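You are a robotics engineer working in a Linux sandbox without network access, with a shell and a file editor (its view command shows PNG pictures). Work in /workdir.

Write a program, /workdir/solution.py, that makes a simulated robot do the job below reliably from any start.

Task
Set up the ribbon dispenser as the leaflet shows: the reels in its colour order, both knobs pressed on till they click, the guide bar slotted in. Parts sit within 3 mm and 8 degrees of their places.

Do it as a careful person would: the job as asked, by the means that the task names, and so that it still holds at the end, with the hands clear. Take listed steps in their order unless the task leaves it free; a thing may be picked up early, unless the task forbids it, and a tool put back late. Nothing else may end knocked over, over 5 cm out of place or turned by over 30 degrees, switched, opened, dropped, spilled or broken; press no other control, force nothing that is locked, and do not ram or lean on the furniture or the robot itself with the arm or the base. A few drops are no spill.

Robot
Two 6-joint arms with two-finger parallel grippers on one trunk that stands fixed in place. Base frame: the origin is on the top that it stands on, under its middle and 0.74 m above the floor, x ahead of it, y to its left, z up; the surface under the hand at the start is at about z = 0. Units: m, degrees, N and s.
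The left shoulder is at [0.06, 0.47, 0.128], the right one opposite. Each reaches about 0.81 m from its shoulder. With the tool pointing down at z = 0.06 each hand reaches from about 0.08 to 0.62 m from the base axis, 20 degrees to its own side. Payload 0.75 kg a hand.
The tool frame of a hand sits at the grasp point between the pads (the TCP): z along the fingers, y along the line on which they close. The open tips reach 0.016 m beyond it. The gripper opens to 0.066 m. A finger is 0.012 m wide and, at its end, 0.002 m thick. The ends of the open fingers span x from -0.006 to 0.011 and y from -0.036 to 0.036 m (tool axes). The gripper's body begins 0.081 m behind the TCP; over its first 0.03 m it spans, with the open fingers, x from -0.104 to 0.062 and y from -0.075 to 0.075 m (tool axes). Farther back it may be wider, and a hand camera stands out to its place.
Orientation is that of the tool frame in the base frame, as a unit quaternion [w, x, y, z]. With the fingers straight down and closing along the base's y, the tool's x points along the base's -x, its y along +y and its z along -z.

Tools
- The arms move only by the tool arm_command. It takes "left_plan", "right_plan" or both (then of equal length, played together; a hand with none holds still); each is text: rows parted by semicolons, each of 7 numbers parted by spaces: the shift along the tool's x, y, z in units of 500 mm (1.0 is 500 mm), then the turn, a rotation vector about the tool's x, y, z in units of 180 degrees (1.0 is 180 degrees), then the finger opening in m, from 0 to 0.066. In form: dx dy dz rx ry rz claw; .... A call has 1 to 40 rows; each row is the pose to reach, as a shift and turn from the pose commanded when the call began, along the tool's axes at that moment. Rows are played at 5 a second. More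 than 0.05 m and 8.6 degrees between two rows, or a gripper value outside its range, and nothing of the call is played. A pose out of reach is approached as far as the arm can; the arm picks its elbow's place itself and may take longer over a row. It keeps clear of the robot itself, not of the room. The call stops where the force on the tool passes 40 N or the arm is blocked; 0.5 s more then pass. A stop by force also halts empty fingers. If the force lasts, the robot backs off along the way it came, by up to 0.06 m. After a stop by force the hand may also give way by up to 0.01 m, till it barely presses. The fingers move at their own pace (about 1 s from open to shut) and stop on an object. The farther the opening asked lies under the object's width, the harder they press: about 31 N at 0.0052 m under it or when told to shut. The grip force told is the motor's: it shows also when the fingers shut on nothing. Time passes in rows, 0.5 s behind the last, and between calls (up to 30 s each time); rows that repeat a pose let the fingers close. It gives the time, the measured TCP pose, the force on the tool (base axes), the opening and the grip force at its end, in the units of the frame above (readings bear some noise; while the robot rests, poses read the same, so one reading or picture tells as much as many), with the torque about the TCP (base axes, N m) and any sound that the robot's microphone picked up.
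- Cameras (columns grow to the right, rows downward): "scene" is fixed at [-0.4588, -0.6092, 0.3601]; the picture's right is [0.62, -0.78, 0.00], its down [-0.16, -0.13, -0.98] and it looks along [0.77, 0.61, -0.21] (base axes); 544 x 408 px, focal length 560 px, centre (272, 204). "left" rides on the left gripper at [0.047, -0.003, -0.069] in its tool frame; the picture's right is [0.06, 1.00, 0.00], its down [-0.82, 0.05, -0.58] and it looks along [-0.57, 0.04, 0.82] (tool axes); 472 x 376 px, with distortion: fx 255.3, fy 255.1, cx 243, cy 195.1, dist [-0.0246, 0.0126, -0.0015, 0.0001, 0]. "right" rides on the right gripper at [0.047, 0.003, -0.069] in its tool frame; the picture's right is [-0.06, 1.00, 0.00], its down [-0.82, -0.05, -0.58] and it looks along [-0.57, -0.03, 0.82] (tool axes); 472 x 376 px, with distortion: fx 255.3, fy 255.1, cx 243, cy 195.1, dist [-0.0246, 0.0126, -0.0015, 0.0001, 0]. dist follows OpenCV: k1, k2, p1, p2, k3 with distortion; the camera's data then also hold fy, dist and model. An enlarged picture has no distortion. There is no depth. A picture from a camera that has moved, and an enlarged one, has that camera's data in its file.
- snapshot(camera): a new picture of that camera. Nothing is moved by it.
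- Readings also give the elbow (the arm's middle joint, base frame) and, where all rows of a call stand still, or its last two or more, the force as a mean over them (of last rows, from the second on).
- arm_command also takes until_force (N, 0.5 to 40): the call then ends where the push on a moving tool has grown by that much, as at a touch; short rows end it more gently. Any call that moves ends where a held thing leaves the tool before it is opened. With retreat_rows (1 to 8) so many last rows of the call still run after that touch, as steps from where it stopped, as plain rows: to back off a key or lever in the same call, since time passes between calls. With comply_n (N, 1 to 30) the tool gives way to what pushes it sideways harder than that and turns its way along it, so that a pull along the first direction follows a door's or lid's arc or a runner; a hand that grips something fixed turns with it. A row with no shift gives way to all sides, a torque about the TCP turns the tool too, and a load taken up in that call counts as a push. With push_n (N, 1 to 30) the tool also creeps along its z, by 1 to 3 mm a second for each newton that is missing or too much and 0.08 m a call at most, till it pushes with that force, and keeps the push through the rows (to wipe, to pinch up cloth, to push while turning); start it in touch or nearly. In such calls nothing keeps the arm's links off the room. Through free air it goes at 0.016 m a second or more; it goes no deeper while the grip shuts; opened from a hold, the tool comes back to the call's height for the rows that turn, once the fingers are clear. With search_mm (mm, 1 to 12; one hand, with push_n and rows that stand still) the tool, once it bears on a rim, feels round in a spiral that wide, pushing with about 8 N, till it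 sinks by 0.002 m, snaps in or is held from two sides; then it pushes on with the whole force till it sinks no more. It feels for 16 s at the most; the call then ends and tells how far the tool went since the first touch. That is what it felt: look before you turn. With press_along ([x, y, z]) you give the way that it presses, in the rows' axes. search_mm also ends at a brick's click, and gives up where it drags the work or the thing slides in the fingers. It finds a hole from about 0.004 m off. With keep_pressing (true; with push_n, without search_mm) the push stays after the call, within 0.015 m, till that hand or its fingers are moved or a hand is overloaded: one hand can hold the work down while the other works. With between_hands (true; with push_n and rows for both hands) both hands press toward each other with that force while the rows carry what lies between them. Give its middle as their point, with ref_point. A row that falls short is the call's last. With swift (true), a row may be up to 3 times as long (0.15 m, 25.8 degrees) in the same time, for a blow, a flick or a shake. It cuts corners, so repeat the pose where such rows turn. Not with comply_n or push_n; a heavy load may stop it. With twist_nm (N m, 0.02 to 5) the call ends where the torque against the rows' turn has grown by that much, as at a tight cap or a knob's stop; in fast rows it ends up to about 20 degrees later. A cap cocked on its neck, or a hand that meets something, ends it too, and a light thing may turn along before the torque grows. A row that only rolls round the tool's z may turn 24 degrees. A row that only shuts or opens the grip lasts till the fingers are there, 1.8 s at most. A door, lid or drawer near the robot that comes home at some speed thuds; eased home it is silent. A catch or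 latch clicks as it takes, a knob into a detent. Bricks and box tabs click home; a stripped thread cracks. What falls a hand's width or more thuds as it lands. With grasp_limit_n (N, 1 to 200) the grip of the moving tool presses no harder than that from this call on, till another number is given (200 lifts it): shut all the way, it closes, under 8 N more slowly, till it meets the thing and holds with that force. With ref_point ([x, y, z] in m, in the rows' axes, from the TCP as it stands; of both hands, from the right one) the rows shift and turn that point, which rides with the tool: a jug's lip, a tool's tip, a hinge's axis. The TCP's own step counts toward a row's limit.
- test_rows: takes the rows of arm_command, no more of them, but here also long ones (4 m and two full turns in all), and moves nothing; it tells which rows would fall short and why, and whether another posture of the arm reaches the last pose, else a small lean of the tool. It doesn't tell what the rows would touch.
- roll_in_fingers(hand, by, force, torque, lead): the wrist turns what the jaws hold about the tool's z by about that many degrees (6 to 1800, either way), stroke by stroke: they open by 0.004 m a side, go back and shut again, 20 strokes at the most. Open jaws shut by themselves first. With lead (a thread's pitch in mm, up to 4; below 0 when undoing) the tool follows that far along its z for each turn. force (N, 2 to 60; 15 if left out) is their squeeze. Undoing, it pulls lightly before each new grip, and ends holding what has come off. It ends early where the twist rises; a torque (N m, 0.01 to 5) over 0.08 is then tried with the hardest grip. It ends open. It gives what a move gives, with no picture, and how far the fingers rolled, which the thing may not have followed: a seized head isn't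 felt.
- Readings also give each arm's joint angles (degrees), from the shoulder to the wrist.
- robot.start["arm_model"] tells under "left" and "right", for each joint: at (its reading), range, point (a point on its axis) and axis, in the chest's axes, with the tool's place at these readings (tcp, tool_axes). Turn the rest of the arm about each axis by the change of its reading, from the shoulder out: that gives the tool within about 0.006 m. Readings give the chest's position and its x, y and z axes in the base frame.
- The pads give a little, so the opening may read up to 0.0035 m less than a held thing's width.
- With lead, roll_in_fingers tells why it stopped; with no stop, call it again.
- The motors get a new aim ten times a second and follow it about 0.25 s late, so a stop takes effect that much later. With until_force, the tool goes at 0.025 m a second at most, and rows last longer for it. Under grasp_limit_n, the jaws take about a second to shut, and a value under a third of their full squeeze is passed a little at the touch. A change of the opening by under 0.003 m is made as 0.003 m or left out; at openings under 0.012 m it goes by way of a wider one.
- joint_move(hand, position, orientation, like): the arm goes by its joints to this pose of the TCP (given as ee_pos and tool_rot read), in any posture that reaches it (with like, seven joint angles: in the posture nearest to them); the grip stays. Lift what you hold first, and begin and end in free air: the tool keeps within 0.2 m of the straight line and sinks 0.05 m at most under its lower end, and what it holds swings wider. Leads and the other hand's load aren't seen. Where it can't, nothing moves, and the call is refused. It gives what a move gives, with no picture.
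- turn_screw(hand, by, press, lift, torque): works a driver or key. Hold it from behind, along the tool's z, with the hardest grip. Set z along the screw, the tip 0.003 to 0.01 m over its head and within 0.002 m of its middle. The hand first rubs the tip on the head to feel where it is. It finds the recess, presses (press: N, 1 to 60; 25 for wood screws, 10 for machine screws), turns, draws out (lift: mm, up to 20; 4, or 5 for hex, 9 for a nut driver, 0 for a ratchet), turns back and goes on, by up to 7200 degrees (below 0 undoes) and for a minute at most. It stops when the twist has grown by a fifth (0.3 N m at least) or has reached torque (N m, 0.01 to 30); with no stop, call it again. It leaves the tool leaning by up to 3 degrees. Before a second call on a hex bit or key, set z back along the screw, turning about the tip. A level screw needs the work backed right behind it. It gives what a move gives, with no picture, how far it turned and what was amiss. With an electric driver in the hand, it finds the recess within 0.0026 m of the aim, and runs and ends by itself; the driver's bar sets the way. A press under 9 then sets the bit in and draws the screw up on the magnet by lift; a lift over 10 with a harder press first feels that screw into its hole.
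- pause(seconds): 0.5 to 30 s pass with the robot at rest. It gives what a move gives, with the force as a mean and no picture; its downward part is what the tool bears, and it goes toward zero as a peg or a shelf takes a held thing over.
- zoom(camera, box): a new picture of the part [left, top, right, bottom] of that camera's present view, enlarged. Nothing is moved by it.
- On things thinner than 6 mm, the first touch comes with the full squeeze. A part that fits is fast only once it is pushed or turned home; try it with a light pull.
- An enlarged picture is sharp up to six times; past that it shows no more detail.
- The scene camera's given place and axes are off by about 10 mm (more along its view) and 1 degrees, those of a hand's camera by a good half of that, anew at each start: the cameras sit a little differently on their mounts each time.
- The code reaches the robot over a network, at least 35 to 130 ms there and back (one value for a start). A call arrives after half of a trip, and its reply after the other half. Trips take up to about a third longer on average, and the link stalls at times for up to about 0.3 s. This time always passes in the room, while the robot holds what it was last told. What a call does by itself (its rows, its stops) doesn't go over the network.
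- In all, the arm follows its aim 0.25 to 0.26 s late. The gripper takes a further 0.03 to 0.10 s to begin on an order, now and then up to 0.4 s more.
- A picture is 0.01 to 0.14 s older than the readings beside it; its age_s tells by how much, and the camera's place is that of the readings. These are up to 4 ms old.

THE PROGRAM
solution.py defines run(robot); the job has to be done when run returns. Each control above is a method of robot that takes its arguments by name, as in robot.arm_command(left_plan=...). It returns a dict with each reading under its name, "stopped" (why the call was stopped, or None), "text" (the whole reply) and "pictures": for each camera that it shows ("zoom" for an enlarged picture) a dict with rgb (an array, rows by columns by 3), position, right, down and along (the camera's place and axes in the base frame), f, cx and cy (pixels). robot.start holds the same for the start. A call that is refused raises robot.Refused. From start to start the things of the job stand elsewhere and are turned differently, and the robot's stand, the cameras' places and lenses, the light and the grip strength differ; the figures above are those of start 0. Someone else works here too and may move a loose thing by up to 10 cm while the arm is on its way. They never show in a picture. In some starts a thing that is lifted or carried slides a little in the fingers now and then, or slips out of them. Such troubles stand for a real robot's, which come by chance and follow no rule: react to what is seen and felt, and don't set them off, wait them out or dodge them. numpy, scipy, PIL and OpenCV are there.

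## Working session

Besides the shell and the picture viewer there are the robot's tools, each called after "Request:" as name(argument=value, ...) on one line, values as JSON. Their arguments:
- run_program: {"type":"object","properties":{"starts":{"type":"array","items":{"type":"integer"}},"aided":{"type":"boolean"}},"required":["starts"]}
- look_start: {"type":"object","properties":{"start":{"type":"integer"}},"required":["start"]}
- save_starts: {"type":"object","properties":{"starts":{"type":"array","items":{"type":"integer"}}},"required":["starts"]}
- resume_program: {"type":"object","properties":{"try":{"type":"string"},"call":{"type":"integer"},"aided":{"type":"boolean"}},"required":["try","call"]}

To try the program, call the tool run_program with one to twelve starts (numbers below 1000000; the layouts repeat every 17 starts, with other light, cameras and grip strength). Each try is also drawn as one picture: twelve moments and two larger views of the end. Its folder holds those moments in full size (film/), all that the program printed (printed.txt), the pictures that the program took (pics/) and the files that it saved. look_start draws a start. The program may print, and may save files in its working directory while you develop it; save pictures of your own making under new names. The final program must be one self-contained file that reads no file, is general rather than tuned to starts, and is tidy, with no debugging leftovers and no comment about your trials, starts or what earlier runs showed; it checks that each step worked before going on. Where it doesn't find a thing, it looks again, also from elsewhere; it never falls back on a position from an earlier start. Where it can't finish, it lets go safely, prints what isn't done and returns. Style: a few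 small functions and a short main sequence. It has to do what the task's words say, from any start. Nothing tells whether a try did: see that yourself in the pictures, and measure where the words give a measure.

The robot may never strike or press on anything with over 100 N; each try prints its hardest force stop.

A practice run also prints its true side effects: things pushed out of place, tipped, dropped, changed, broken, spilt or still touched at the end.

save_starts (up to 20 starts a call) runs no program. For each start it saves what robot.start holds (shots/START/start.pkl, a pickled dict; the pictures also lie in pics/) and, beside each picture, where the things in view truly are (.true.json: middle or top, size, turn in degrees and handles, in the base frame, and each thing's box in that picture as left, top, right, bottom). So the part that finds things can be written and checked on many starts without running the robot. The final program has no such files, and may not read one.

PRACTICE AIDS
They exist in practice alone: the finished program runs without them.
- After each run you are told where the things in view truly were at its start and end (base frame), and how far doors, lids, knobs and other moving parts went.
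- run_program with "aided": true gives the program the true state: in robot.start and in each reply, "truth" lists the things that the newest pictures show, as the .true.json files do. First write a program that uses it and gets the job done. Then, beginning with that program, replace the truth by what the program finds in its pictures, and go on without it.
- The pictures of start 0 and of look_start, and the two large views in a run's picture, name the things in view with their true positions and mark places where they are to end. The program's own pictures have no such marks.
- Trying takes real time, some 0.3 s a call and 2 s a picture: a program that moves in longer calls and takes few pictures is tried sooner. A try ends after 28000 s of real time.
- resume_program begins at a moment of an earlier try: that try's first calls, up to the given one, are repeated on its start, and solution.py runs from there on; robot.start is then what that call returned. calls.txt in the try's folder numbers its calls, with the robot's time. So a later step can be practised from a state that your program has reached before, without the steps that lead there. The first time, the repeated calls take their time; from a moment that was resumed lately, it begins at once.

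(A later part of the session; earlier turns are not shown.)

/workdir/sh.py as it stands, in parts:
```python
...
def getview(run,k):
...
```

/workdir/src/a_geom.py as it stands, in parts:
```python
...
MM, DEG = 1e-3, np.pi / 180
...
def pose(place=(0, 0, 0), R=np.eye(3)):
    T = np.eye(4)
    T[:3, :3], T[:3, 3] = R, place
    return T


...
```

```bash
cd /workdir && ls runs | tail -8 && grep -n -B12 -A3 TROUBLE runs/016_start6/log.txt | head -150
```

```text
014_start0
014_start12
014_start5
015_start0
016_start0
016_start12
016_start5
016_start6
394- 551s c417 p189 F 18 [ 0.9 -0.   0.2 -0.1 -0.5 -0.2] [-0.5  1.   0.8 -0.1  0.2  0.2] [-11.3, -5.0, -1.2] [9.6, -5.2, 1.5]
395- 552s c418 p189 F 21 [ 1.   0.3  0.4 -0.  -0.5 -0.1] [-0.4  0.5 -1.   0.1  0.2  0.1] [-14.2, 13.1, 1.3] [3.3, -10.9, 0.6]
396- 553s c419 p189 F 9.0 [ 1.2  0.5  0.2 -0.1 -0.5 -0.2] [-1.1 -1.3  0.4 -0.3  0.3 -0.1] [-4.8, -5.9, -2.3] [0.6, -3.8, 0.9]
397- 554s c420 p189 F 0 [ 1.4  0.1  0.4  0.1 -0.3 -0.2] [-1.3  0.2  0.6 -0.  -0.1  0.1] [-0.4, -3.7, 1.0] [-1.0, -1.2, 3.2]
398- 556s c421 p189 F 0 [ 9.6 -1.6  1.6  0.3 -0.2 -0. ] [-9.9  2.7  0.2  0.1 -0.3 -0.1] [1.0, -9.7, -2.0] [-10.5, -7.3, 0.2]
399- 559s c423 p189 SAVE
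400- 568s c427 p190 move guide bar right cost 4.2 pitch 10 [0.1   0.08  0.013]
401- 572s c429 p191   see 0.79 [ 0.4  0.8  8.6 -7.8 -1.  -0.1]
402- 574s c430 p191     miss [1.  1.5 0.6] [ 1  1 -1 -1 -1  1]
403- 574s c431 p192   see 0.80 [ 0.3  0.2 -0.8  0.4  0.1  0.1]
404- 575s c432 p192     miss [-1.1  0.3  0.2] [-1  1  1  1 -1 -1]
405- 577s c433 p192   grip 0.0 [-1.   0.2 -0.4 -0.2  0.   0.3]
406: 577s c433 p192 TROUBLE the grip on the guide bar failed
407- 605s c457 p203   stand 0.58 [-0.2  0.2 -1.4  0.1  0.   0.1]
408- 605s c457 p203   inspect green reel 0.37 [0.7 0.9]
409- 605s c457 p203   inspect blue reel 0.37 [-0.7  1. ]
410- 605s c457 p203   inspect yellow reel 0.49 [-1.  1.]
411- 605s c457 p203   inspect pink reel 0.39 [-1.4  1.1]
412- 605s c457 p203   inspect red reel 0.33 [-0.2  0.6]
413- 605s c457 p203   inspect purple reel 0.35 [-1.1  0.5]
414- 605s c457 p203   inspect knob 0.69 [-0.   0.3]
415- 605s c457 p203   inspect knob 0.95 [-0.3  0.4]
416- 610s c460 p204 move guide bar right cost 4.1 pitch 10 [0.1   0.08  0.013]
417- 614s c462 p205   see 0.77 [ 1.  -0.9  8.1 -7.8 -1.  -0.1]
418- 615s c463 p205     miss [ 0.2 -0.1  0.3] [ 1  1 -1 -1  1  1]
419- 615s c464 p206   see 0.77 [ 0.1  0.3 -1.4  0.7  0.1  0.1]
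420- 617s c465 p206     miss [ 0.4  0.2 -0. ] [-1  1  1  1 -1 -1]
421- 618s c466 p206   grip 0.0 [-0.4 -0.6 -1.6  0.1  0.  -0.3]
422: 618s c466 p206 TROUBLE the grip on the guide bar failed
423- 646s c490 p217   stand 0.59 [ 0.2  0.3 -1.5  0.2  0.   0. ]
424- 646s c490 p217   inspect green reel 0.37 [0.4 0.8]
425- 646s c490 p217   inspect blue reel 0.36 [-0.5  0.5]
426- 646s c490 p217   inspect yellow reel 0.47 [-1.2  1.1]
427- 646s c490 p217   inspect pink reel 0.37 [-1.2  1.1]
428- 646s c490 p217   inspect red reel 0.31 [-0.3  0.6]
429- 646s c490 p217   inspect purple reel 0.36 [-0.9  0.8]
430- 646s c490 p217   inspect knob 0.73 [-0.1  0.3]
431- 646s c490 p217   inspect knob 0.94 [-0.2  0.4]
432- 651s c493 p218 move guide bar right cost 4.4 pitch 10 [0.1   0.08  0.013]
433- 655s c495 p219   see 0.77 [ 0.8  0.3  6.7 -9.7 -1.3 -0.5]
434- 656s c496 p219     miss [ 0.4 -0.5  0.5] [ 1  1 -1 -1  1  1]
435- 656s c497 p220   see 0.80 [ 0.   0.3 -0.9  0.1  0.  -0. ]
436- 658s c498 p220     miss [-1.4  0.1 -0. ] [ 1  1  1  0 -1  1]
437- 660s c499 p220   grip 0.0 [-1.7 -0.  -1.1  0.1  0.   0.2]
438: 660s c499 p220 TROUBLE the grip on the guide bar failed
439- 688s c523 p231   stand 0.58 [ 0.6  0.2 -1.5  0.2 -0.1  0. ]
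440- 688s c523 p231   inspect green reel 0.38 [0.6 0.8]
441- 688s c523 p231   inspect blue reel 0.37 [-0.7  1. ]
442- 688s c523 p231   inspect yellow reel 0.49 [-1.  1.]
443- 688s c523 p231   inspect pink reel 0.38 [-1.4  1.1]
444- 688s c523 p231   inspect red reel 0.31 [-0.1  0.5]
445- 688s c523 p231   inspect purple reel 0.34 [-1.2  0.6]
446- 688s c523 p231   inspect knob 0.70 [-0.1  0.2]
447- 688s c523 p231   inspect knob 0.94 [-0.3  0.4]
448- 693s c526 p232 move guide bar right cost 4.2 pitch 10 [0.1   0.08  0.013]
449- 697s c528 p233   see 0.77 [ 1.3  0.   6.1 -9.5 -1.3 -0.3]
450- 698s c529 p233     miss [ 0.4  0.5 -0.6] [ 1  1 -1 -1  1  1]
451- 698s c530 p234   see 0.79 [-0.2  0.7 -2.   0.7  0.1  0.1]
452- 700s c531 p234     miss [ 0.7  0.1 -0.4] [-1  1  1  1 -1 -1]
453- 701s c532 p234   grip 0.0 [-0.  -0.8 -2.  -0.2  0.1 -0.2]
454: 701s c532 p234 TROUBLE the grip on the guide bar failed
455- 729s c556 p245   stand 0.58 [ 0.   0.1 -1.9  0.3  0.   0. ]
456- 729s c556 p245   inspect green reel 0.36 [0.5 0.8]
457- 729s c556 p245   inspect blue reel 0.37 [-0.7  0.9]
458- 729s c556 p245   inspect yellow reel 0.47 [-1.   1.1]
459- 729s c556 p245   inspect pink reel 0.39 [-1.5  1.1]
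460- 729s c556 p245   inspect red reel 0.34 [-0.1  0.9]
461- 729s c556 p245   inspect purple reel 0.35 [-1.2  0.7]
462- 729s c556 p245   inspect knob 0.72 [-0.   0.2]
463- 729s c556 p245   inspect knob 0.94 [-0.4  0.4]
464- 734s c559 p246 move guide bar right cost 4.2 pitch 10 [0.1   0.08  0.013]
465- 738s c561 p247   see 0.79 [-0.8  2.1 11.6 -6.9 -0.8  0.2]
466- 740s c562 p247     miss [ 0.1 -0.6  0.4] [ 1  1 -1 -1  1  1]
467- 740s c563 p248   see 0.81 [ 0.1  0.4  0.2 -0.1 -0.  -0. ]
468- 741s c564 p248     miss [-0.1 -0.7 -0.4] [ 1  1  1  0 -1  1]
469- 742s c565 p248   grip 0.0 [-0.5 -0.6 -1.   0.   0.  -0.1]
470: 742s c565 p248 TROUBLE the grip on the guide bar failed
471- 770s c589 p259   stand 0.58 [ 0.1  0.4 -1.5  0.3  0.1 -0.1]
472- 770s c589 p259   inspect green reel 0.35 [0.4 0.8]
473- 770s c589 p259   inspect blue reel 0.34 [-0.7  0.5]
474- 770s c589 p259   inspect yellow reel 0.47 [-1.1  1.1]
475- 770s c589 p259   inspect pink reel 0.37 [-1.3  1.1]
476- 770s c589 p259   inspect red reel 0.32 [-0.3  0.6]
477- 770s c589 p259   inspect purple reel 0.35 [-1.   0.7]
478- 770s c589 p259   inspect knob 0.78 [-0.2  0.2]
479- 770s c589 p259   inspect knob 0.94 [-0.3  0.4]
480- 775s c592 p260 move guide bar right cost 4.4 pitch 10 [0.1   0.08  0.013]
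481- 779s c594 p261   see 0.79 [-0.4  2.3 10.7 -6.5 -0.8  0.2]
482- 781s c595 p261     miss [-0.2  0.9  0.1] [ 1  1 -1 -1 -1  1]
483- 781s c596 p262   see 0.81 [-0.2  0.4 -0.3 -0.2 -0.1 -0.2]
484- 782s c597 p262     miss [-0.4 -0.  -0.4] [ 1  1  1 -1 -1  1]
485- 783s c598 p262   grip 0.0048 [-0.8 -0.5 -1.5 -0.1  0.2  0.3]
486: 785s c599 p262 TROUBLE stopped in row 3 (right hand): the held thing left the tool; the commanded pose is now the measured one
487- 813s c623 p273   stand 0.58 [ 0.1  0.1 -1.4  0.1 -0.2  0. ]
488- 813s c623 p273   inspect green reel 0.37 [0.6 0.8]
489- 813s c623 p273   inspect blue reel 0.37 [-0.8  0.9]
490- 813s c623 p273   inspect yellow reel 0.49 [-0.9  1. ]
491- 813s c623 p273   inspect pink reel 0.38 [-1.5  1. ]
492- 813s c623 p273   inspect red reel 0.34 [-0.   0.8]
493- 813s c623 p273   inspect purple reel 0.34 [-1.2  0.7]
494- 813s c623 p273   inspect knob 0.71 [-0.   0.2]
495- 813s c623 p273   inspect knob 0.94 [-0.3  0.5]
496- 818s c626 p274 move guide bar right cost 4.2 pitch 10 [0.1   0.08  0.013]
497- 822s c628 p275   see 0.79 [ 0.6 -0.1  8.2 -8.5 -1.1 -0. ]
498- 823s c629 p275     miss [1.5 0.1 0.4] [ 1  1 -1 -1  1  1]
499- 823s c630 p276   see 0.77 [ 0.7  0.3 -1.1  0.9  0.1  0.1]
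500- 825s c631 p276     miss [ 0.3  0.  -0.3] [-1  1  1  1 -1 -1]
501- 826s c632 p276   grip 0.0 [ 0.   0.4 -0.5  0.1  0.3  0.2]
502: 826s c632 p276 TROUBLE the grip on the guide bar failed
503- 854s c656 p287   stand 0.59 [ 0.3  0.6 -1.8  0.2 -0.2  0. ]
504- 854s c656 p287   inspect green reel 0.36 [0.7 0.9]
505- 854s c656 p287   inspect blue reel 0.36 [-0.6  0.9]
--
507- 854s c656 p287   inspect pink reel 0.38 [-1.4  1.1]
508- 854s c656 p287   inspect red reel 0.34 [-0.1  0.7]
509- 854s c656 p287   inspect purple reel 0.34 [-1.1  0.6]
510- 854s c656 p287   inspect knob 0.71 [-0.   0.3]
511- 854s c656 p287   inspect knob 0.94 [-0.2  0.4]
512- 859s c659 p288 move guide bar right cost 4.2 pitch 10 [0.1   0.08  0.013]
513- 864s c661 p289   see 0.77 [-0.6  0.8 12.  -8.6 -1.2 -0.5]
514- 865s c662 p289     miss [-0.6 -0.7  0.4] [ 1  1 -1 -1  1  1]
515- 865s c663 p290   see 0.77 [-0.1  0.7  1.1 -0.9 -0.1 -0.2]
516- 866s c664 p290     miss [-1.8 -0.9 -0.2] [ 1  1  1 -1 -1  1]
517- 868s c665 p290     miss [ 0.6 -0.6 -0.9] [ 0  1  1 -1 -1  1]
518- 869s c666 p290   grip 0.0 [-0.4 -1.4 -2.  -0.5  0.3 -0.2]
519: 869s c666 p290 TROUBLE the grip on the guide bar failed
520- 897s c690 p301   stand 0.58 [-0.2  0.7 -1.6  0.3  0.  -0.1]
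521- 897s c690 p301   inspect green reel 0.36 [0.5 0.8]
522- 897s c690 p301   inspect blue reel 0.37 [-0.5  1.1]
523- 897s c690 p301   inspect yellow reel 0.47 [-1.  1.]
524- 897s c690 p301   inspect pink reel 0.38 [-1.3  1.1]
525- 897s c690 p301   inspect red reel 0.34 [-0.2  0.6]
526- 897s c690 p301   inspect purple reel 0.35 [-1.1  0.7]
527- 897s c690 p301   inspect knob 0.73 [-0.1  0.3]
528- 897s c690 p301   inspect knob 0.93 [-0.3  0.4]
529- 902s c693 p302 move guide bar right cost 4.1 pitch 10 [0.1   0.08  0.013]
530- 907s c695 p303   see 0.76 [ 1.3 -0.1  8.2 -8.9 -1.2 -0.3]
531- 908s c696 p303     miss [-0.   0.3  0.5] [ 1  1 -1 -1  1  1]
532- 908s c697 p304   see 0.80 [-0.   0.3 -1.3  0.3  0.  -0.1]
533- 910s c698 p304     miss [-0.1 -0.9 -0.4] [-1  1  1  1 -1  1]
534- 911s c699 p304   grip 0.0 [-0.1 -1.1 -0.8 -0.   0.4 -0.7]
535: 911s c699 p304 TROUBLE the grip on the guide bar failed
536- 939s c723 p315   stand 0.58 [ 0.1 -0.  -1.7 -0.1 -0.1  0.2]
537- 939s c723 p315   inspect green reel 0.37 [0.7 0.9]
538- 939s c723 p315   inspect blue reel 0.37 [-0.7  1. ]
539- 939s c723 p315   inspect yellow reel 0.49 [-1.  1.]
540- 939s c723 p315   inspect pink reel 0.39 [-1.4  1.1]
541- 939s c723 p315   inspect red reel 0.32 [-0.1  0.7]
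542- 939s c723 p315   inspect purple reel 0.36 [-1.1  0.7]
543- 939s c723 p315   inspect knob 0.72 [-0.1  0.2]
```

```bash
cd /workdir && grep -n -B10 -A2 TROUBLE runs/016_start5/log.txt | cut -c1-170; echo; grep ' F \|SOUND\|press' runs/016_start*/log.txt | cut -c1-200 | head -90
```

```text
361- 464s c348 p156   inspect blue reel 0.34 [0.6 0.5]
362- 464s c348 p156   inspect yellow reel 0.31 [-1.7  0.4]
363- 464s c348 p156   inspect pink reel 0.30 [-0.6  0.7]
364- 464s c348 p156   inspect red reel 0.28 [-0.8  0.4]
365- 464s c348 p156   inspect purple reel 0.27 [0.3 0.5]
366- 464s c348 p156   inspect knob 0.41 [1.2 0.5]
367- 464s c348 p156 SAVE
368- 472s c354 p159   examine [np.float64(0.79), np.float64(0.5)] [-0.095 -0.995  0.005]
369- 472s c354 p159 move knob left cost 1.6 pitch -20 False
370- 480s c358 p161   see 0.00 [ 1.5  2.4 -0.8  1.2 -0.1 -0.2]
371: 480s c358 p161 TROUBLE the knob is not where it was
372- 514s c383 p172   stand 0.58 [-0.3  0.3 -2.1  0.  -0.2 -0.3]
373- 514s c383 p172   inspect green reel 0.27 [-1.9  0.7]
--
508- 666s c502 p219   hold 0.45 [ 0.3  0.  -0.6 -0.   5.4 -0. ]
509- 666s c502 p219   stand 0.61 [ 0.1  0.   0.3  0.1 -0.1  0.2]
510- 666s c502 p219   off [17.2  1.8]
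511- 668s c504 p220   hold 0.33 [ 0.  -0.  -0.8  0.1  5.   0.2]
512- 668s c504 p220   stand 0.63 [ 0.3  0.2  0.2 -0.  -0.1  0.1]
513- 668s c504 p220   off [16.5  2.1]
514- 669s c506 p221   hold 0.23 [-0.2 -0.  -0.4  0.1  4.6  0.2]
515- 669s c506 p221   stand 0.66 [ 0.1  0.1  0.3  0.1 -0.  -0.1]
516- 669s c506 p221   off [16.6  2.4]
517- 671s c508 p222   hold 0.14 [ 0.  0.  0.  0.  0. -0.]
518: 671s c508 p222 TROUBLE the guide bar does not sit in the fingers
519- 705s c533 p233   stand 0.59 [-0.1  0.5 -2.   0.3 -0.2 -0.5]
520- 705s c533 p233   inspect green reel 0.27 [-1.4  0.9]
--
553- 734s c555 p240   inspect blue reel 0.29 [1.7 0.4]
554- 734s c555 p240   inspect yellow reel 0.29 [-1.1  0.1]
555- 734s c555 p240   inspect pink reel 0.33 [0.3 0.5]
556- 734s c555 p240   inspect red reel 0.24 [-0.3  0.6]
557- 734s c555 p240   inspect purple reel 0.28 [-0.3  0.3]
558- 734s c555 p240   inspect knob 0.64 [-0.5  0.2]
559- 734s c555 p240   inspect knob 0.75 [-0.7  0.5]
560- 734s c555 p240 SAVE
561- 738s c557 p241 move guide bar right cost 6.9 pitch 0 False
562- 741s c559 p242   see 0.54 [ 2.1  0.4  1.9  0.5 -1.2 -0.1]
563: 743s c560 p242 TROUBLE something is in the way of the right hand

runs/016_start0/log.txt: 474s c362 p169 press 1.1598733855693568 1.1349556446919569 [0.707 0.    0.707] [-0.707  0.     0.707]
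runs/016_start0/log.txt: 494s c370 p169 F 0 [ 1.3  0.5 -0.1 -0.1  0.1  0.4] [ 1.  -1.9 -1.2 -0.2  0.1 -0.2] [-2.6, 5.2, 3.4] [-6.1, -9.9, 0.3]
runs/016_start0/log.txt: 495s c371 p169 F 3 [ 1.1  1.   0.4 -0.   0.2  0.4] [ 1.8 -1.6 -1.  -0.2 -0.1 -0.2] [4.6, 0.5, -4.8] [-0.8, -6.8, -0.4]
runs/016_start0/log.txt: 496s c372 p169 F 6 [ 0.3  0.8 -0.3  0.1  0.2  0.1] [ 2.6 -1.5  0.2 -0.1  0.1 -0.2] [-2.5, 6.2, 3.2] [-4.3, -12.2, -2.8]
runs/016_start0/log.txt: 497s c373 p169 F 9 [ 0.6  0.6 -0.3  0.2 -0.1  0.1] [ 1.7 -1.7 -0.7 -0.1 -0.2 -0. ] [0.6, 7.1, -2.1] [8.6, 1.1, -1.0]
runs/016_start0/log.txt: 498s c374 p169 F 12 [-0.3  0.6 -0.8  0.5 -0.1 -0.2] [ 2.4 -1.1 -0.1  0.  -0.1 -0.5] [2.0, 9.2, -1.3] [-2.5, -12.5, -2.5]
runs/016_start0/log.txt: 499s c375 p169   SOUND heard: snap
runs/016_start0/log.txt: 499s c375 p169 F 15 [-0.4  0.5 -0.7  0.3 -0.3 -0.3] [ 2.1 -0.5  1.   0.1 -1.   0.6] [3.0, 5.1, 2.4] [-0.2, -13.5, -1.7]
runs/016_start0/log.txt: 500s c376 p169   SOUND heard: snap
runs/016_start0/log.txt: 500s c376 p169 F 18 [ 1.6 -0.6  1.1  0.2 -0.2  0.2] [ 0.3 -0.7 -0.  -0.1  0.3 -0.2] [-3.3, 13.2, -4.0] [6.9, -7.2, -1.5]
runs/016_start0/log.txt: 501s c377 p169 F 21 [-0.8 -0.1 -0.8 -0.   0.1  0.1] [-0.3 -0.2  0.1 -0.1 -0.4  0.4] [6.8, 6.0, 0.1] [1.2, -12.9, 1.4]
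runs/016_start0/log.txt: 502s c378 p169 F 9.0 [ 0.2  0.5 -0.1  0.1  0.3  0.4] [ 0.9  0.2  1.1  0.3 -0.2 -0.1] [-1.0, 3.4, -3.1] [1.4, -5.1, -1.2]
runs/016_start0/log.txt: 503s c379 p169 F 0 [ 0.9  0.6 -0.2  0.1  0.   0.1] [-0.4 -0.3 -0.2 -0.2  0.2  0. ] [4.8, -1.0, -0.1] [-1.8, -3.7, 0.5]
runs/016_start0/log.txt: 505s c380 p169 F 0 [ 0.2 11.2 -0.1  0.  -0.3  0.1] [-0.1 -9.5  0.2  0.2 -0.2  0.2] [5.8, -5.7, -2.8] [6.7, 8.2, -2.6]
runs/016_start12/log.txt:1212s c938 p450 press 1.230094053121542 1.067475821244509 [-0.819  0.     0.574] [0.707 0.    0.707]
runs/016_start12/log.txt:1232s c945 p450 F 0 [-3.   2.   0.8  0.  -0.1  0.6] [ 1.8  1.4  0.7 -0.1 -0.3  0.2] [10.3, -4.2, -2.1] [-2.7, -7.2, 1.6]
runs/016_start12/log.txt:1232s c946 p450 F 3 [-2.   0.6  1.  -0.1  0.1 -0.1] [ 1.6  1.5 -0.1  0.1 -0.3  0.3] [-3.3, 6.9, 1.1] [-3.5, 8.5, -0.6]
runs/016_start12/log.txt:1233s c947 p450 F 6 [ 0.4 -2.  -1.6 -0.2  0.1 -0.5] [ 1.5  1.6 -1.   0.1 -0.1  0.3] [-2.2, 7.0, 0.5] [-3.2, -4.1, -1.3]
runs/016_start12/log.txt:1234s c948 p450 F 9 [-1.5  0.5  0.6  0.1  0.2 -0. ] [ 1.6  1.5 -0.1  0.3  0.2  0.4] [7.5, 5.6, -1.9] [-5.1, -10.6, -3.3]
runs/016_start12/log.txt:1235s c949 p450 F 12 [ 0.2 -1.5 -0.9 -0.3  0.1 -0.1] [ 1.9  1.2 -0.2  0.1 -0.1  0.2] [9.7, 4.9, -0.8] [-6.4, 0.4, 1.6]
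runs/016_start12/log.txt:1236s c950 p450   SOUND heard: snap
runs/016_start12/log.txt:1236s c950 p450 F 15 [-1.1  1.3  1.5  0.4  0.5 -0.3] [ 1.3  1.4 -1.4  0.1 -0.1  0.2] [14.7, 3.7, -1.6] [-6.8, -13.3, -2.6]
runs/016_start12/log.txt:1237s c951 p450 F 18 [ 2.3 -2.3 -1.6 -0.2 -0.3 -0.3] [ 1.   1.3 -1.4  0.2 -0.   0.3] [11.5, 8.6, -3.5] [-6.0, -2.9, 3.7]
runs/016_start12/log.txt:1238s c952 p450   SOUND heard: snap
runs/016_start12/log.txt:1238s c952 p450 F 21 [-0.3  1.   1.8  0.1  0.5 -0.2] [ 0.4  1.1 -1.2  0.3 -0.   0.1] [12.0, 9.4, -2.9] [-8.7, -16.9, -3.2]
runs/016_start12/log.txt:1239s c953 p450 F 24 [ 2.2 -2.2 -1.7 -0.1  0.2 -0.5] [ 0.4  1.1 -1.2  0.  -0.2  0. ] [12.2, 11.4, -0.9] [-7.6, -3.4, 3.9]
runs/016_start12/log.txt:1240s c954 p450 F 10.5 [ 0.   0.3  0.1 -0.3  0.  -0. ] [ 0.5  0.8 -0.9  0.3 -0.1  0.3] [3.8, 8.4, -3.0] [-5.6, -15.4, -1.1]
runs/016_start12/log.txt:1241s c955 p450 F 0 [-0.7  0.5  1.   0.5 -0.2  0.1] [ 0.9  0.4  0.2 -0.2 -0.2 -0. ] [-4.8, 4.3, 0.6] [-1.4, 9.3, -0.8]
runs/016_start12/log.txt:1243s c956 p450 F 0 [-6.4 -9.2 -0.4 -0.   0.3 -0.4] [ 5.8  7.1 -1.  -0.1  0.3 -0. ] [-7.5, 3.9, 1.4] [0.9, 9.2, -1.4]
runs/016_start5/log.txt: 587s c441 p200 press 1.1896012434575054 1.374299934984932 [0.766 0.    0.643] [0.766 0.    0.643]
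runs/016_start5/log.txt: 606s c448 p200 F 0 [-2.   1.8  0.1 -0.3 -0.2  0.7] [ 2.1  1.4  1.   0.1 -0.1  0.4] [12.3, -8.6, -1.5] [-1.6, -9.9, 0.2]
runs/016_start5/log.txt: 606s c449 p200 F 3 [-1.3  0.2 -2.1  0.   0.2  0.2] [ 1.3  2.4 -1.9  0.2  0.2  0.1] [-4.4, 8.6, 0.4] [-5.1, 8.0, -2.4]
runs/016_start5/log.txt: 608s c450 p200 F 6 [-1.  -0.2 -1.  -0.3  0.1  0.2] [ 2.5  0.6  0.   0.2 -0.   0.3] [3.9, 3.3, -5.7] [-4.4, -2.4, -6.9]
runs/016_start5/log.txt: 609s c451 p200 F 9 [ 0.  -2.6 -2.  -0.2  0.3 -0.2] [ 2.   0.8 -1.  -0.2 -0.7  0.2] [15.9, -4.6, -1.8] [-6.7, 2.3, -3.6]
runs/016_start5/log.txt: 610s c452 p200 F 12 [-0.4 -0.1  0.2  0.1  0.3 -0.1] [ 1.9  0.8 -0.9 -0.  -0.4  0.3] [4.6, 8.0, 0.2] [-7.6, -13.1, 0.4]
runs/016_start5/log.txt: 611s c453 p200   SOUND heard: snap, snap
runs/016_start5/log.txt: 611s c453 p200 F 15 [ 0.7 -1.5 -0.8 -0.4  0.  -0.3] [ 0.8  1.  -1.5  0.  -0.2  0.2] [0.9, 10.8, -0.3] [-7.6, -10.6, 0.1]
runs/016_start5/log.txt: 612s c454 p200 F 18 [ 0.5 -1.3 -1.1 -0.3  0.  -0.3] [ 0.8  0.9 -1.4  0.2 -0.2  0.2] [4.1, 11.0, -1.0] [-8.1, -9.5, -2.4]
runs/016_start5/log.txt: 613s c455 p200 F 7.5 [ 0.1  0.1 -0.7  0.   0.3 -0.1] [ 1.   1.  -0.2  0.2 -0.1  0.1] [3.6, 3.9, -2.9] [-4.5, -1.0, -2.8]
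runs/016_start5/log.txt: 614s c456 p200 F 0 [-0.1  0.1 -0.3 -0.1  0.  -0.1] [ 0.6  1.3 -1.  -0.  -0.1  0.1] [5.4, -3.5, -1.6] [-1.3, 5.3, -1.8]
runs/016_start5/log.txt: 615s c457 p200 F 0 [-8.3 -4.8 -2.  -0.3 -0.1 -0.2] [ 9.8  4.9  1.1  0.2 -0.1  0.1] [-10.5, 7.6, -0.4] [-0.1, 9.6, -1.3]
runs/016_start6/log.txt: 528s c404 p189 press 2.172156827590176 1.2661057075599365 [0.906 0.    0.423] [0.819 0.    0.574]
runs/016_start6/log.txt: 546s c411 p189 F 0 [ 2.2 -1.2  1.2 -0.2 -0.3 -0.1] [-2.6 -0.  -0.5 -0.   0.1 -0.3] [-1.9, 8.1, 0.3] [12.8, 7.4, -2.6]
runs/016_start6/log.txt: 546s c412 p189 F 3 [ 2.2 -1.  -0.4  0.1 -0.4 -0.2] [-2.4 -0.3 -0.2 -0.   0.1 -0.2] [-4.0, 3.5, 1.2] [-2.1, -3.9, 0.8]
runs/016_start6/log.txt: 548s c413 p189 F 6 [ 2.1 -0.2  1.7  0.1 -0.4 -0.2] [-2.1  0.3 -0.2  0.3 -0.  -0.4] [-6.2, 4.0, -1.2] [-0.7, -5.6, -1.7]
runs/016_start6/log.txt: 548s c414 p189 F 9 [ 1.8 -1.2 -2.6 -0.1 -0.4 -0.3] [-2.5 -1.5  0.3 -0.7  0.4  0.2] [-6.0, 4.4, -0.5] [11.7, 0.7, 2.1]
runs/016_start6/log.txt: 550s c415 p189 F 12 [ 2.2  0.3  1.3 -0.1 -0.  -0.4] [-1.9  0.3 -1.2  0.2  0.1 -0.1] [-8.2, 7.9, 0.6] [2.6, -6.6, -2.7]
runs/016_start6/log.txt: 550s c416 p189 F 15 [ 2.1  0.4  2.1  0.1 -0.7 -0.2] [-1.9 -1.5  0.2 -0.1  0.2 -0.3] [-10.4, 1.0, -4.4] [21.1, 4.3, -2.3]
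runs/016_start6/log.txt: 551s c417 p189   SOUND heard: snap, snap
runs/016_start6/log.txt: 551s c417 p189 F 18 [ 0.9 -0.   0.2 -0.1 -0.5 -0.2] [-0.5  1.   0.8 -0.1  0.2  0.2] [-11.3, -5.0, -1.2] [9.6, -5.2, 1.5]
runs/016_start6/log.txt: 552s c418 p189 F 21 [ 1.   0.3  0.4 -0.  -0.5 -0.1] [-0.4  0.5 -1.   0.1  0.2  0.1] [-14.2, 13.1, 1.3] [3.3, -10.9, 0.6]
runs/016_start6/log.txt: 553s c419 p189 F 9.0 [ 1.2  0.5  0.2 -0.1 -0.5 -0.2] [-1.1 -1.3  0.4 -0.3  0.3 -0.1] [-4.8, -5.9, -2.3] [0.6, -3.8, 0.9]
runs/016_start6/log.txt: 554s c420 p189 F 0 [ 1.4  0.1  0.4  0.1 -0.3 -0.2] [-1.3  0.2  0.6 -0.  -0.1  0.1] [-0.4, -3.7, 1.0] [-1.0, -1.2, 3.2]
runs/016_start6/log.txt: 556s c421 p189 F 0 [ 9.6 -1.6  1.6  0.3 -0.2 -0. ] [-9.9  2.7  0.2  0.1 -0.3 -0.1] [1.0, -9.7, -2.0] [-10.5, -7.3, 0.2]
```

```bash
cd /workdir && cat sh.py util.py | head -80; python sh.py 016 6 190 191 192 -s 1.3 -c 3
```

```text
"""sh.py run start p1 p2 ... [-s scale] [-c cols] [-r]: show pictures with the fits logged for them"""
from sc import *
import sys
def shapes(name):
    w=name.split()[-1]
    if w=='reel': return Thing(name,REEL,COLOURS[name.split()[0]],[REEL_HULL])
    return {'knob':Thing(name,KNOB,brown,KNOB[:1]),'bar':Thing(name,BAR,brown),'stand':Thing(name,STAND,wood),'board':Thing(name,BOARD,wood),'leaflet':Thing(name,LEAFLET,wood,[LEAFLET_HULL])}.get(w)
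def getview(run,k):
    L=load(run); P=pics(run); d=[v[1] for n,kw,v in L if n=='note' and kw=='view' and v[0]==k]
    if not d: v=View(P[k],camera_of(P[k]),[]); v.truth=P[k]['truth']; v.pic=P[k]; return v,[]
    d=d[0]; things=[]
    for n,T in d['things']:
        t=shapes(n)
        if t: t.pose=T; things.append(t)
    v=View(P[k],d['camera'],[Thing('f',[m],T=T) for m,T in zip(FINGER_MASKS.values(),d['masks'])],things,d['gains']); v.tool=d['tool']; v.truth=P[k]['truth']; v.pic=P[k]
    S=[(min([t for t in things if t.name==n],key=lambda t:9 if t.pose is None else length((t.pose-T)[:3,3])),T) for nn,kw,x in L if nn=='note' and kw=='show' and x[0]==k for n,T in x[1] if T is not None]
    return v,S
if __name__=='__main__':
    a=sys.argv[1:]; opt=lambda k,d: type(d)([a.pop(a.index(k)+1),a.remove(k)][0]) if k in a else d
    sc=opt('-s',1.0); cols=opt('-c',4); raw=opt('-r',0); run=(int(a[0]),int(a[1])); ims=[]; K=[]
    for k in a[2:]: K+=range(int(k.split('-')[0]),int(k.split('-')[-1])+1)
    for k in K:
        v,S=getview(run,k); im=draw(v,None,sc=sc)
        for t,T in S*(not raw): draw(v,t,T,im,sc)
        ims.append(im)
    mont(ims,min(cols,len(ims)),labels=K)
import os; os.environ["OPENBLAS_NUM_THREADS"]="1"; os.environ["OMP_NUM_THREADS"]="1"
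import pickle, numpy as np, cv2, glob
np.set_printoptions(precision=4, suppress=True, linewidth=170)
def rdir(run):
    if isinstance(run,tuple): return '/workdir/runs/%03d_start%d' % run
    return sorted(glob.glob('/workdir/runs/%03d_*' % run))[0]
import functools
@functools.lru_cache(6)
def load(run):
    out=[]
    with open(rdir(run)+'/log.pkl','rb') as f:
        while True:
            try: out.append(pickle.load(f))
            except Exception: break
    return out
def pics(run):
    out=[]; last=None; tag=None
    for n,kw,r in load(run):
        if n=='note':
            if kw=='tag': tag=r
            continue
        if 'left_ee_pos' in r: last=r
        for c,p in r.get('pictures',{}).items():
            p=dict(p); p['cam']=kw.get('camera',c); p['zoom']=c=='zoom'; p['read']=last; p['truth']=r.get('truth'); p['tag']=tag; out.append(p)
    return out
def mont(ims, cols, sc=1.0, out='/workdir/v/a.png', labels=None):
    ims=[cv2.resize(np.ascontiguousarray(i),None,fx=sc,fy=sc,interpolation=cv2.INTER_AREA if sc<1 else cv2.INTER_CUBIC) for i in ims]
    H=max(i.shape[0] for i in ims); W=max(i.shape[1] for i in ims)
    M=np.zeros(((len(ims)+cols-1)//cols*H,cols*W,3),np.uint8)
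    for k,i in enumerate(ims):
        r,c=divmod(k,cols)
        M[r*H:r*H+i.shape[0],c*W:c*W+i.shape[1]]=i if i.ndim==3 else i[...,None]
        cv2.putText(M,str(labels[k] if labels is not None else k),(c*W+3,r*H+H-6),0,0.45,(255,255,0),1)
    cv2.imwrite(out,M[...,::-1])
```

View /workdir/v/a.png

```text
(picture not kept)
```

```bash
cd /workdir
cat > t36.py <<'E'
from sh import *
run=(16,6)
for k in (20,25,30,60,100,150,189,190,191,192):
    v,S=getview(run,k)
    b=[t for t in v.things if t.name=='guide bar']
    tr=[t for t in (v.truth or []) if 'bar' in str(t.get('name',t))]
    print(k, b and b[0].pose is not None and (b[0].pose[:3,3]/MM, b[0].pose[2,:3]), [(T[:3,3]/MM,T[2,:3]) for t,T in S if 'bar' in t.name], tr[:1])
E
python t36.py | cut -c1-400; for s in 0 12 5; do echo == $s; sed -n '/move guide bar/,$p' runs/016_start$s/log.txt | grep -v 'inspect .* reel\|inspect knob\| stand ' | cut -c1-130 | head -60; done
```

```text
20 False [] [{'name': 'guide bar', 'centre': [0.298, -0.27, 0.028], 'size': [0.2, 0.006, 0.026], 'yaw': -82.0, 'tilt': 0, 'foot_top_z': [0.015, 0.041]}]
25 (array([ 295.773 , -268.3203,   29.099 ]), array([-0.0118,  0.0002,  0.9999])) [] [{'name': 'guide bar', 'centre': [0.298, -0.27, 0.028], 'size': [0.2, 0.006, 0.026], 'yaw': -82.0, 'tilt': 0, 'foot_top_z': [0.015, 0.041]}]
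30 (array([ 295.773 , -268.3203,   29.099 ]), array([-0.0118,  0.0002,  0.9999])) [] [{'name': 'guide bar', 'centre': [0.298, -0.27, 0.028], 'size': [0.2, 0.006, 0.026], 'yaw': -82.0, 'tilt': 0, 'foot_top_z': [0.015, 0.041]}]
60 (array([ 295.9285, -270.7681,   36.7879]), array([-0.0506,  0.0001,  0.9987])) [] [{'name': 'guide bar', 'centre': [0.298, -0.27, 0.028], 'size': [0.2, 0.006, 0.026], 'yaw': -82.0, 'tilt': 0, 'foot_top_z': [0.015, 0.041]}]
100 [] [] [{'name': 'guide bar', 'centre': [0.298, -0.27, 0.028], 'size': [0.2, 0.006, 0.026], 'yaw': -82.0, 'tilt': 0, 'foot_top_z': [0.015, 0.041]}]
150 [] [] [{'name': 'guide bar', 'centre': [0.298, -0.27, 0.028], 'size': [0.2, 0.006, 0.026], 'yaw': -82.0, 'tilt': 0, 'foot_top_z': [0.015, 0.041]}]
189 (array([ 295.5709, -269.5944,   37.3784]), array([-0.0723, -0.0001,  0.9974])) [] [{'name': 'guide bar', 'centre': [0.298, -0.27, 0.028], 'size': [0.2, 0.006, 0.026], 'yaw': -82.0, 'tilt': 0, 'foot_top_z': [0.015, 0.041]}]
190 (array([ 295.5709, -269.5944,   37.3784]), array([-0.0723, -0.0001,  0.9974])) [] [{'name': 'guide bar', 'centre': [0.298, -0.27, 0.028], 'size': [0.2, 0.006, 0.026], 'yaw': -82.0, 'tilt': 0, 'foot_top_z': [0.015, 0.041]}]
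191 (array([ 294.0389, -266.1269,   36.3547]), array([-0.0637, -0.0005,  0.998 ])) [(array([ 294.4297, -265.3385,   44.9368]), array([-0.1992, -0.0007,  0.98  ]))] [{'name': 'guide bar', 'centre': [0.298, -0.27, 0.028], 'size': [0.2, 0.006, 0.026], 'yaw': -82.0, 'tilt': 0, 'foot_top_z': [0.015, 0.041]}]
192 (array([ 294.4297, -265.3385,   44.9368]), array([-0.1992, -0.0007,  0.98  ])) [(array([ 294.7001, -265.1222,   44.1039]), array([-0.1921, -0.0004,  0.9814]))] [{'name': 'guide bar', 'centre': [0.298, -0.27, 0.028], 'size': [0.2, 0.006, 0.026], 'yaw': -82.0, 'tilt': 0, 'foot_top_z': [0.015, 0.041]}]
== 0
 517s c386 p170 move guide bar right cost 3.2 pitch 0 False
 520s c388 p171   see 0.77 [-0.1  1.8 -1.7 -1.1  0.1 -0.1]
 521s c389 p171     miss [ 0.2  0.3 -0.3] [ 1  1  1 -1 -1  1]
 521s c390 p172   see 0.75 [ 0.3  0.8 -0.3  0.1 -0.  -0.1]
 523s c391 p172     miss [-0.9 -0.5 -0.4] [ 1  1  1 -1 -1  1]
 524s c392 p172   grip 0.0048 [-0.8 -0.7 -0.8 -0.2 -0.2 -0. ]
 526s c394 p173   hold 0.82 [ 0. -0.  0. -0. -0. -0.]
 528s c396 p174   hold 0.88 [ 0.  0.  0. -0.  0. -0.]
 528s c396 p174   off [91.   3.5]
 530s c398 p175   hold 0.79 [ 0.  -0.3 -0.4  0.  -0.2  0.2]
 530s c398 p175   off [35.5  2.3]
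 532s c399 p175     miss [-0.1 -2.4 -2.5] [ 1  1  0  1 -1  1]
 533s c400 p175     miss [0.6 0.1 0.4] [ 1 -1  1 -1 -1  1]
 533s c401 p176   hold 0.83 [ 0. -0.  0. -0.  0. -0.]
 533s c401 p176   off [23.   0.8]
 534s c403 p177   hold 0.82 [0. 0. 0. 0. 0. 0.]
 534s c403 p177   off [15.1  0.7]
 534s c404 p178   hold 0.82 [ 0.  0.  0. -0. -0.  0.]
 534s c404 p178   off [15.   0.7]
 536s c406 p179   hold 0.76 [0. 0. 0. 0. 0. 0.]
 536s c406 p179   off [6.8 1. ]
 538s c408 p180   hold 0.82 [-0.  0. -0. -0.  0. -0.]
 538s c408 p180   off [4.  1.4]
 539s c410 p181   hold 0.77 [ 0.  0.  0.  0.  0. -0.]
 539s c410 p181   off [4.  1.6]
 540s c412 p182   hold 0.75 [ 0.  -0.1 -0.9  0.  -2.2 -0.1]
 540s c412 p182   off [8.2 1.7]
 542s c414 p183   hold 0.70 [ 0.  0.  0. -0. -0.  0.]
 542s c414 p183   off [3.2 1.7]
 543s c416 p184   hold 0.72 [ 0.1  0.  -1.1  0.  -2.1 -0.1]
 543s c416 p184   off [7.5 1.7]
 545s c418 p185   hold 0.72 [ 0.  0.  0.  0.  0. -0.]
 545s c418 p185   off [3.  1.6]
 546s c420 p186   hold 0.73 [ 0.  0. -0. -0. -0.  0.]
 546s c420 p186   off [2.7 1.8]
 548s c422 p187   hold 0.71 [ 0.  0. -0. -0.  0.  0.]
 548s c422 p187   off [2.9 2.1]
 549s c424 p188   hold 0.73 [ 0. -0. -0.  0.  0.  0.]
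 549s c424 p188   off [2.6 2. ]
 556s c428 p189   inspect guide bar 0.25 [6.1 1.9]
 556s c428 p189 SAVE
 566s c432 p190   see 0.38 [-0.3 -8.3  1.1 -8.7 -0.5 -0.6]
 567s c433 p190     miss [-1.  -0.6  6.4] [ 1 -1  1 -1 -1  1]
 569s c434 p190     miss [-3.  -1.5  2.2] [-1  1  1  1 -1  1]
 570s c435 p190     miss [-2.3 -0.6  3.5] [-1  1  1  1 -1 -1]
 572s c436 p190     miss [-2.5 -0.9  3.5] [-1  1  1  0 -1  1]
 572s c437 p191   see 0.30 [-0.1 -0.3 -1.4  0.4 -0.1 -0.6]
 573s c438 p191     miss [ 2.9  1.3 -4.9] [ 1  1  1  1 -1  1]
 575s c439 p191     miss [ 0.6  1.2 -2.8] [-1  1  1 -1 -1  1]
 577s c440 p191     miss [ 0.8  1.5 -0.9] [-1  1  1 -1 -1  1]
 578s c441 p191   grip 0.0048 [ 0.4  1.4 -1.3 -0.  -0.2  0.1]
 578s c442 p192   hold 0.35 [ 0.5 -0.3  3.9 -0.   7.9 -0.4]
 578s c442 p192   off [3.4 7.9]
 579s c444 p193   hold 0.37 [ 0.  0.  0.  0. -0.  0.]
 579s c444 p193   off [3.3 7.5]
 581s c446 p194   hold 0.37 [-0.  0.  0. -0.  0.  0.]
 581s c446 p194   off [4.5 7.5]
 582s c448 p195   hold 0.34 [ 0.  0. -0. -0.  0.  0.]
 582s c448 p195   off [3.7 7.5]
 584s c450 p196   hold 0.35 [ 0.  0.  0. -0.  0. -0.]
== 12
1253s c961 p451 move guide bar right cost 1.8 pitch 0 False
1256s c963 p452   see 0.82 [-0.4 -1.1  8.1 -4.2 -0.1  0. ]
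1257s c964 p452     miss [ 1.5 -0.7 -0.5] [ 1  1  1 -1 -1  1]
1257s c965 p453   see 0.81 [-0.2  1.  -2.7  1.3  0.   0. ]
1259s c966 p453     miss [-1.5  0.3 -0.1] [-1  1  1  1 -1 -1]
1260s c967 p453   grip 0.0049 [-0.7  0.  -0.4 -0.1  0.   0.1]
1262s c969 p454   hold 0.85 [-0.2  0.1  4.6  0.  -3.2  0.2]
1268s c972 p455   hold 0.82 [-1.4  0.1  3.2 -0.   0.6  0. ]
1268s c972 p455   off [91.3  3.3]
1270s c974 p456   hold 0.65 [ 0.  0.  0.  0. -0. -0.]
1270s c974 p456   off [34.5  1.6]
1271s c975 p456     miss [1.5 1.4 2.2] [-1  1 -1  0 -1 -1]
1272s c976 p456 TROUBLE stopped in row 2 (right hand): the held thing left the tool; the commanded pose is now the measured one
1317s c1006 p468 move guide bar right cost 2.1 pitch 0 False
1320s c1008 p469   see 0.79 [-0.9 -0.9  2.9 -0.4  0.4 -0.1]
1321s c1009 p469     miss [ 0.8 -1.4  2.7] [-1  1  1  1 -1 -1]
1321s c1010 p470   see 0.75 [-0.  -0.6 -0.1  0.4 -0.4 -0.1]
1323s c1011 p470     miss [-1.   1.2 -0.1] [ 1  1  1 -1 -1  1]
1324s c1012 p470   grip 0.0049 [-0.8  0.2 -1.6 -0.4 -0.2  0. ]
1326s c1014 p471   hold 0.89 [ 0. -0.  0. -0.  0. -0.]
1327s c1016 p472   hold 0.90 [-0.  0. -0.  0. -0.  0.]
1327s c1016 p472   off [90.9  1.5]
1329s c1018 p473   hold 0.89 [ 0.  0. -0.  0. -0.  0.]
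1329s c1018 p473   off [32.7  0.5]
1330s c1019 p473     miss [ 0.2 -0.4 -0.4] [ 0  1  1  0 -1  1]
1331s c1020 p473     miss [ 0.3  0.5 -0.9] [ 0  1  1  0 -1 -1]
1331s c1021 p474   hold 0.88 [ 0.  0.  0. -0.  0. -0.]
1331s c1021 p474   off [22.3  0.6]
1333s c1023 p475   hold 0.83 [ 0.  0.  0.  0. -0.  0.]
1333s c1023 p475   off [15.7  0.4]
1333s c1024 p476   hold 0.82 [ 0.  0.  0. -0. -0.  0.]
1333s c1024 p476   off [15.6  0.5]
1335s c1026 p477   hold 0.83 [ 0.  0.  0.  0. -0. -0.]
1335s c1026 p477   off [8.6 0.3]
1336s c1028 p478   hold 0.81 [ 0.  0.  0. -0.  0. -0.]
1336s c1028 p478   off [8.9 0.2]
1338s c1030 p479   hold 0.81 [ 0. -0.  0.  0.  0. -0.]
1338s c1030 p479   off [8.1 0. ]
1339s c1032 p480   hold 0.70 [ 0. -0.  0. -0.  0.  0.]
1339s c1032 p480   off [-0.8  0.3]
1346s c1036 p481   inspect guide bar 0.45 [1.2 0.4]
1346s c1036 p481 SAVE
1376s c1060 p492   inspect guide bar 0.42 [1.  0.3]
== 5
 629s c463 p201 move guide bar right cost 1.4 pitch 0 False
 632s c465 p202   see 0.78 [-0.3  0.4  7.6 -4.7  0.2 -0.1]
 633s c466 p202     miss [ 0.4  1.4 -0.5] [ 1  1 -1 -1 -1  1]
 633s c467 p203   see 0.78 [-0.  -0.6 -1.4  1.2 -0.1  0. ]
 635s c468 p203     miss [-0.7 -1.1 -0.9] [-1  1  1  1 -1 -1]
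 636s c469 p203   grip 0.0048 [-0.7 -1.4 -1.4 -0.   0.4  0. ]
 638s c471 p204   hold 0.82 [-3.3 -0.   6.2  0.  -4.5  0.2]
 643s c473 p205   hold 0.84 [ 0.  0. -0. -0.  0.  0.]
 643s c473 p205   off [90.6  2.4]
 645s c475 p206   hold 0.75 [ 0.  0.  0.  0. -0.  0.]
 645s c475 p206   off [34.5  3. ]
 646s c476 p206     miss [ 3.  -0.5  1.4] [ 1  1 -1 -1 -1  1]
 648s c477 p206     miss [ 0.8 -1.5 -1.7] [ 1  1  1  0 -1  1]
 648s c478 p207   hold 0.72 [ 0.  0. -0.  0.  0.  0.]
 648s c478 p207   off [20.8  2.2]
 649s c480 p208   hold 0.83 [ 0.  0. -0. -0.  0.  0.]
 649s c480 p208   off [32.7  1.3]
 650s c481 p208     miss [ 0.1 -0.1 -0.8] [ 0 -1  1 -1 -1  0]
 652s c482 p208     miss [-0.2 -0.5 -0. ] [ 0  1  1  0 -1  0]
 652s c483 p209   hold 0.80 [ 0.  0. -0.  0. -0. -0.]
 652s c483 p209   off [22.6  0.9]
 653s c485 p210   hold 0.75 [ 0.  0.  0. -0.  0.  0.]
 653s c485 p210   off [16.2  0.5]
 655s c487 p211   hold 0.70 [ 0.  0.  0.  0. -0.  0.]
 655s c487 p211   off [13.3  0.6]
 655s c488 p212   hold 0.68 [ 0.  0.  0. -0. -0.  0.]
 655s c488 p212   off [13.5  1. ]
 657s c490 p213   hold 0.59 [ 0.  0. -0. -0. -0. -0.]
 657s c490 p213   off [9.6 1. ]
 658s c492 p214   hold 0.62 [-0.  0.  0. -0. -0.  0.]
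 658s c492 p214   off [10.1  0.8]
 660s c494 p215   hold 0.64 [ 1.2  0.1 -0.2 -0.   4.9 -0. ]
 660s c494 p215   off [18.   1.9]
 662s c496 p216   hold 0.59 [ 0.9  0.  -0.4 -0.   4.5 -0.1]
 662s c496 p216   off [18.1  1.6]
 663s c498 p217   hold 0.58 [ 0.9 -0.  -0.5 -0.   4.6 -0.1]
 663s c498 p217   off [17.4  1.7]
 665s c500 p218   hold 0.52 [ 0.9  0.1 -0.5  0.   5.2  0.2]
 665s c500 p218   off [17.   1.6]
 666s c502 p219   hold 0.45 [ 0.3  0.  -0.6 -0.   5.4 -0. ]
 666s c502 p219   off [17.2  1.8]
 668s c504 p220   hold 0.33 [ 0.  -0.  -0.8  0.1  5.   0.2]
 668s c504 p220   off [16.5  2.1]
 669s c506 p221   hold 0.23 [-0.2 -0.  -0.4  0.1  4.6  0.2]
 669s c506 p221   off [16.6  2.4]
 671s c508 p222   hold 0.14 [ 0.  0.  0.  0.  0. -0.]
 671s c508 p222 TROUBLE the guide bar does not sit in the fingers
 705s c533 p233   inspect guide bar 0.39 [11.6  2.2]
 710s c535 p234   see 0.76 [ 7.4  3.6 -2.3  0.7 -1.4 -1.4]
 711s c536 p234     miss [ 0.5 -2.4  3.6] [-1  1  1 -1 -1  1]
 713s c537 p234     miss [-1.  -1.6  5.3] [-1  1  1  1 -1 -1]
 715s c538 p234     miss [ 0.4 -2.7  2.8] [-1  1  1 -1 -1 -1]
 715s c539 p235   see 0.75 [ 0.1  0.2 -0.   0.3 -0.8  0.2]
 716s c540 p235     miss [ 0.7  1.9 -5.1] [ 1  1  1 -1 -1  1]
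 718s c541 p235     miss [ 0.3  1.2 -1.9] [ 1  1  1 -1 -1  1]
 720s c542 p235     miss [-1.  -0.9 -2.4] [-1  1  1  0 -1  1]
 721s c543 p235     miss [-0.6  1.   0.6] [-1  1  1  1 -1  1]
 722s c544 p235   grip 0.0048 [ 0.3  0.   0.   0.1  0.  -0.2]
 722s c545 p236   hold 0.81 [ 0.  0.  0. -0. -0.  0.]
 722s c545 p236   off [13.1  8.1]
```

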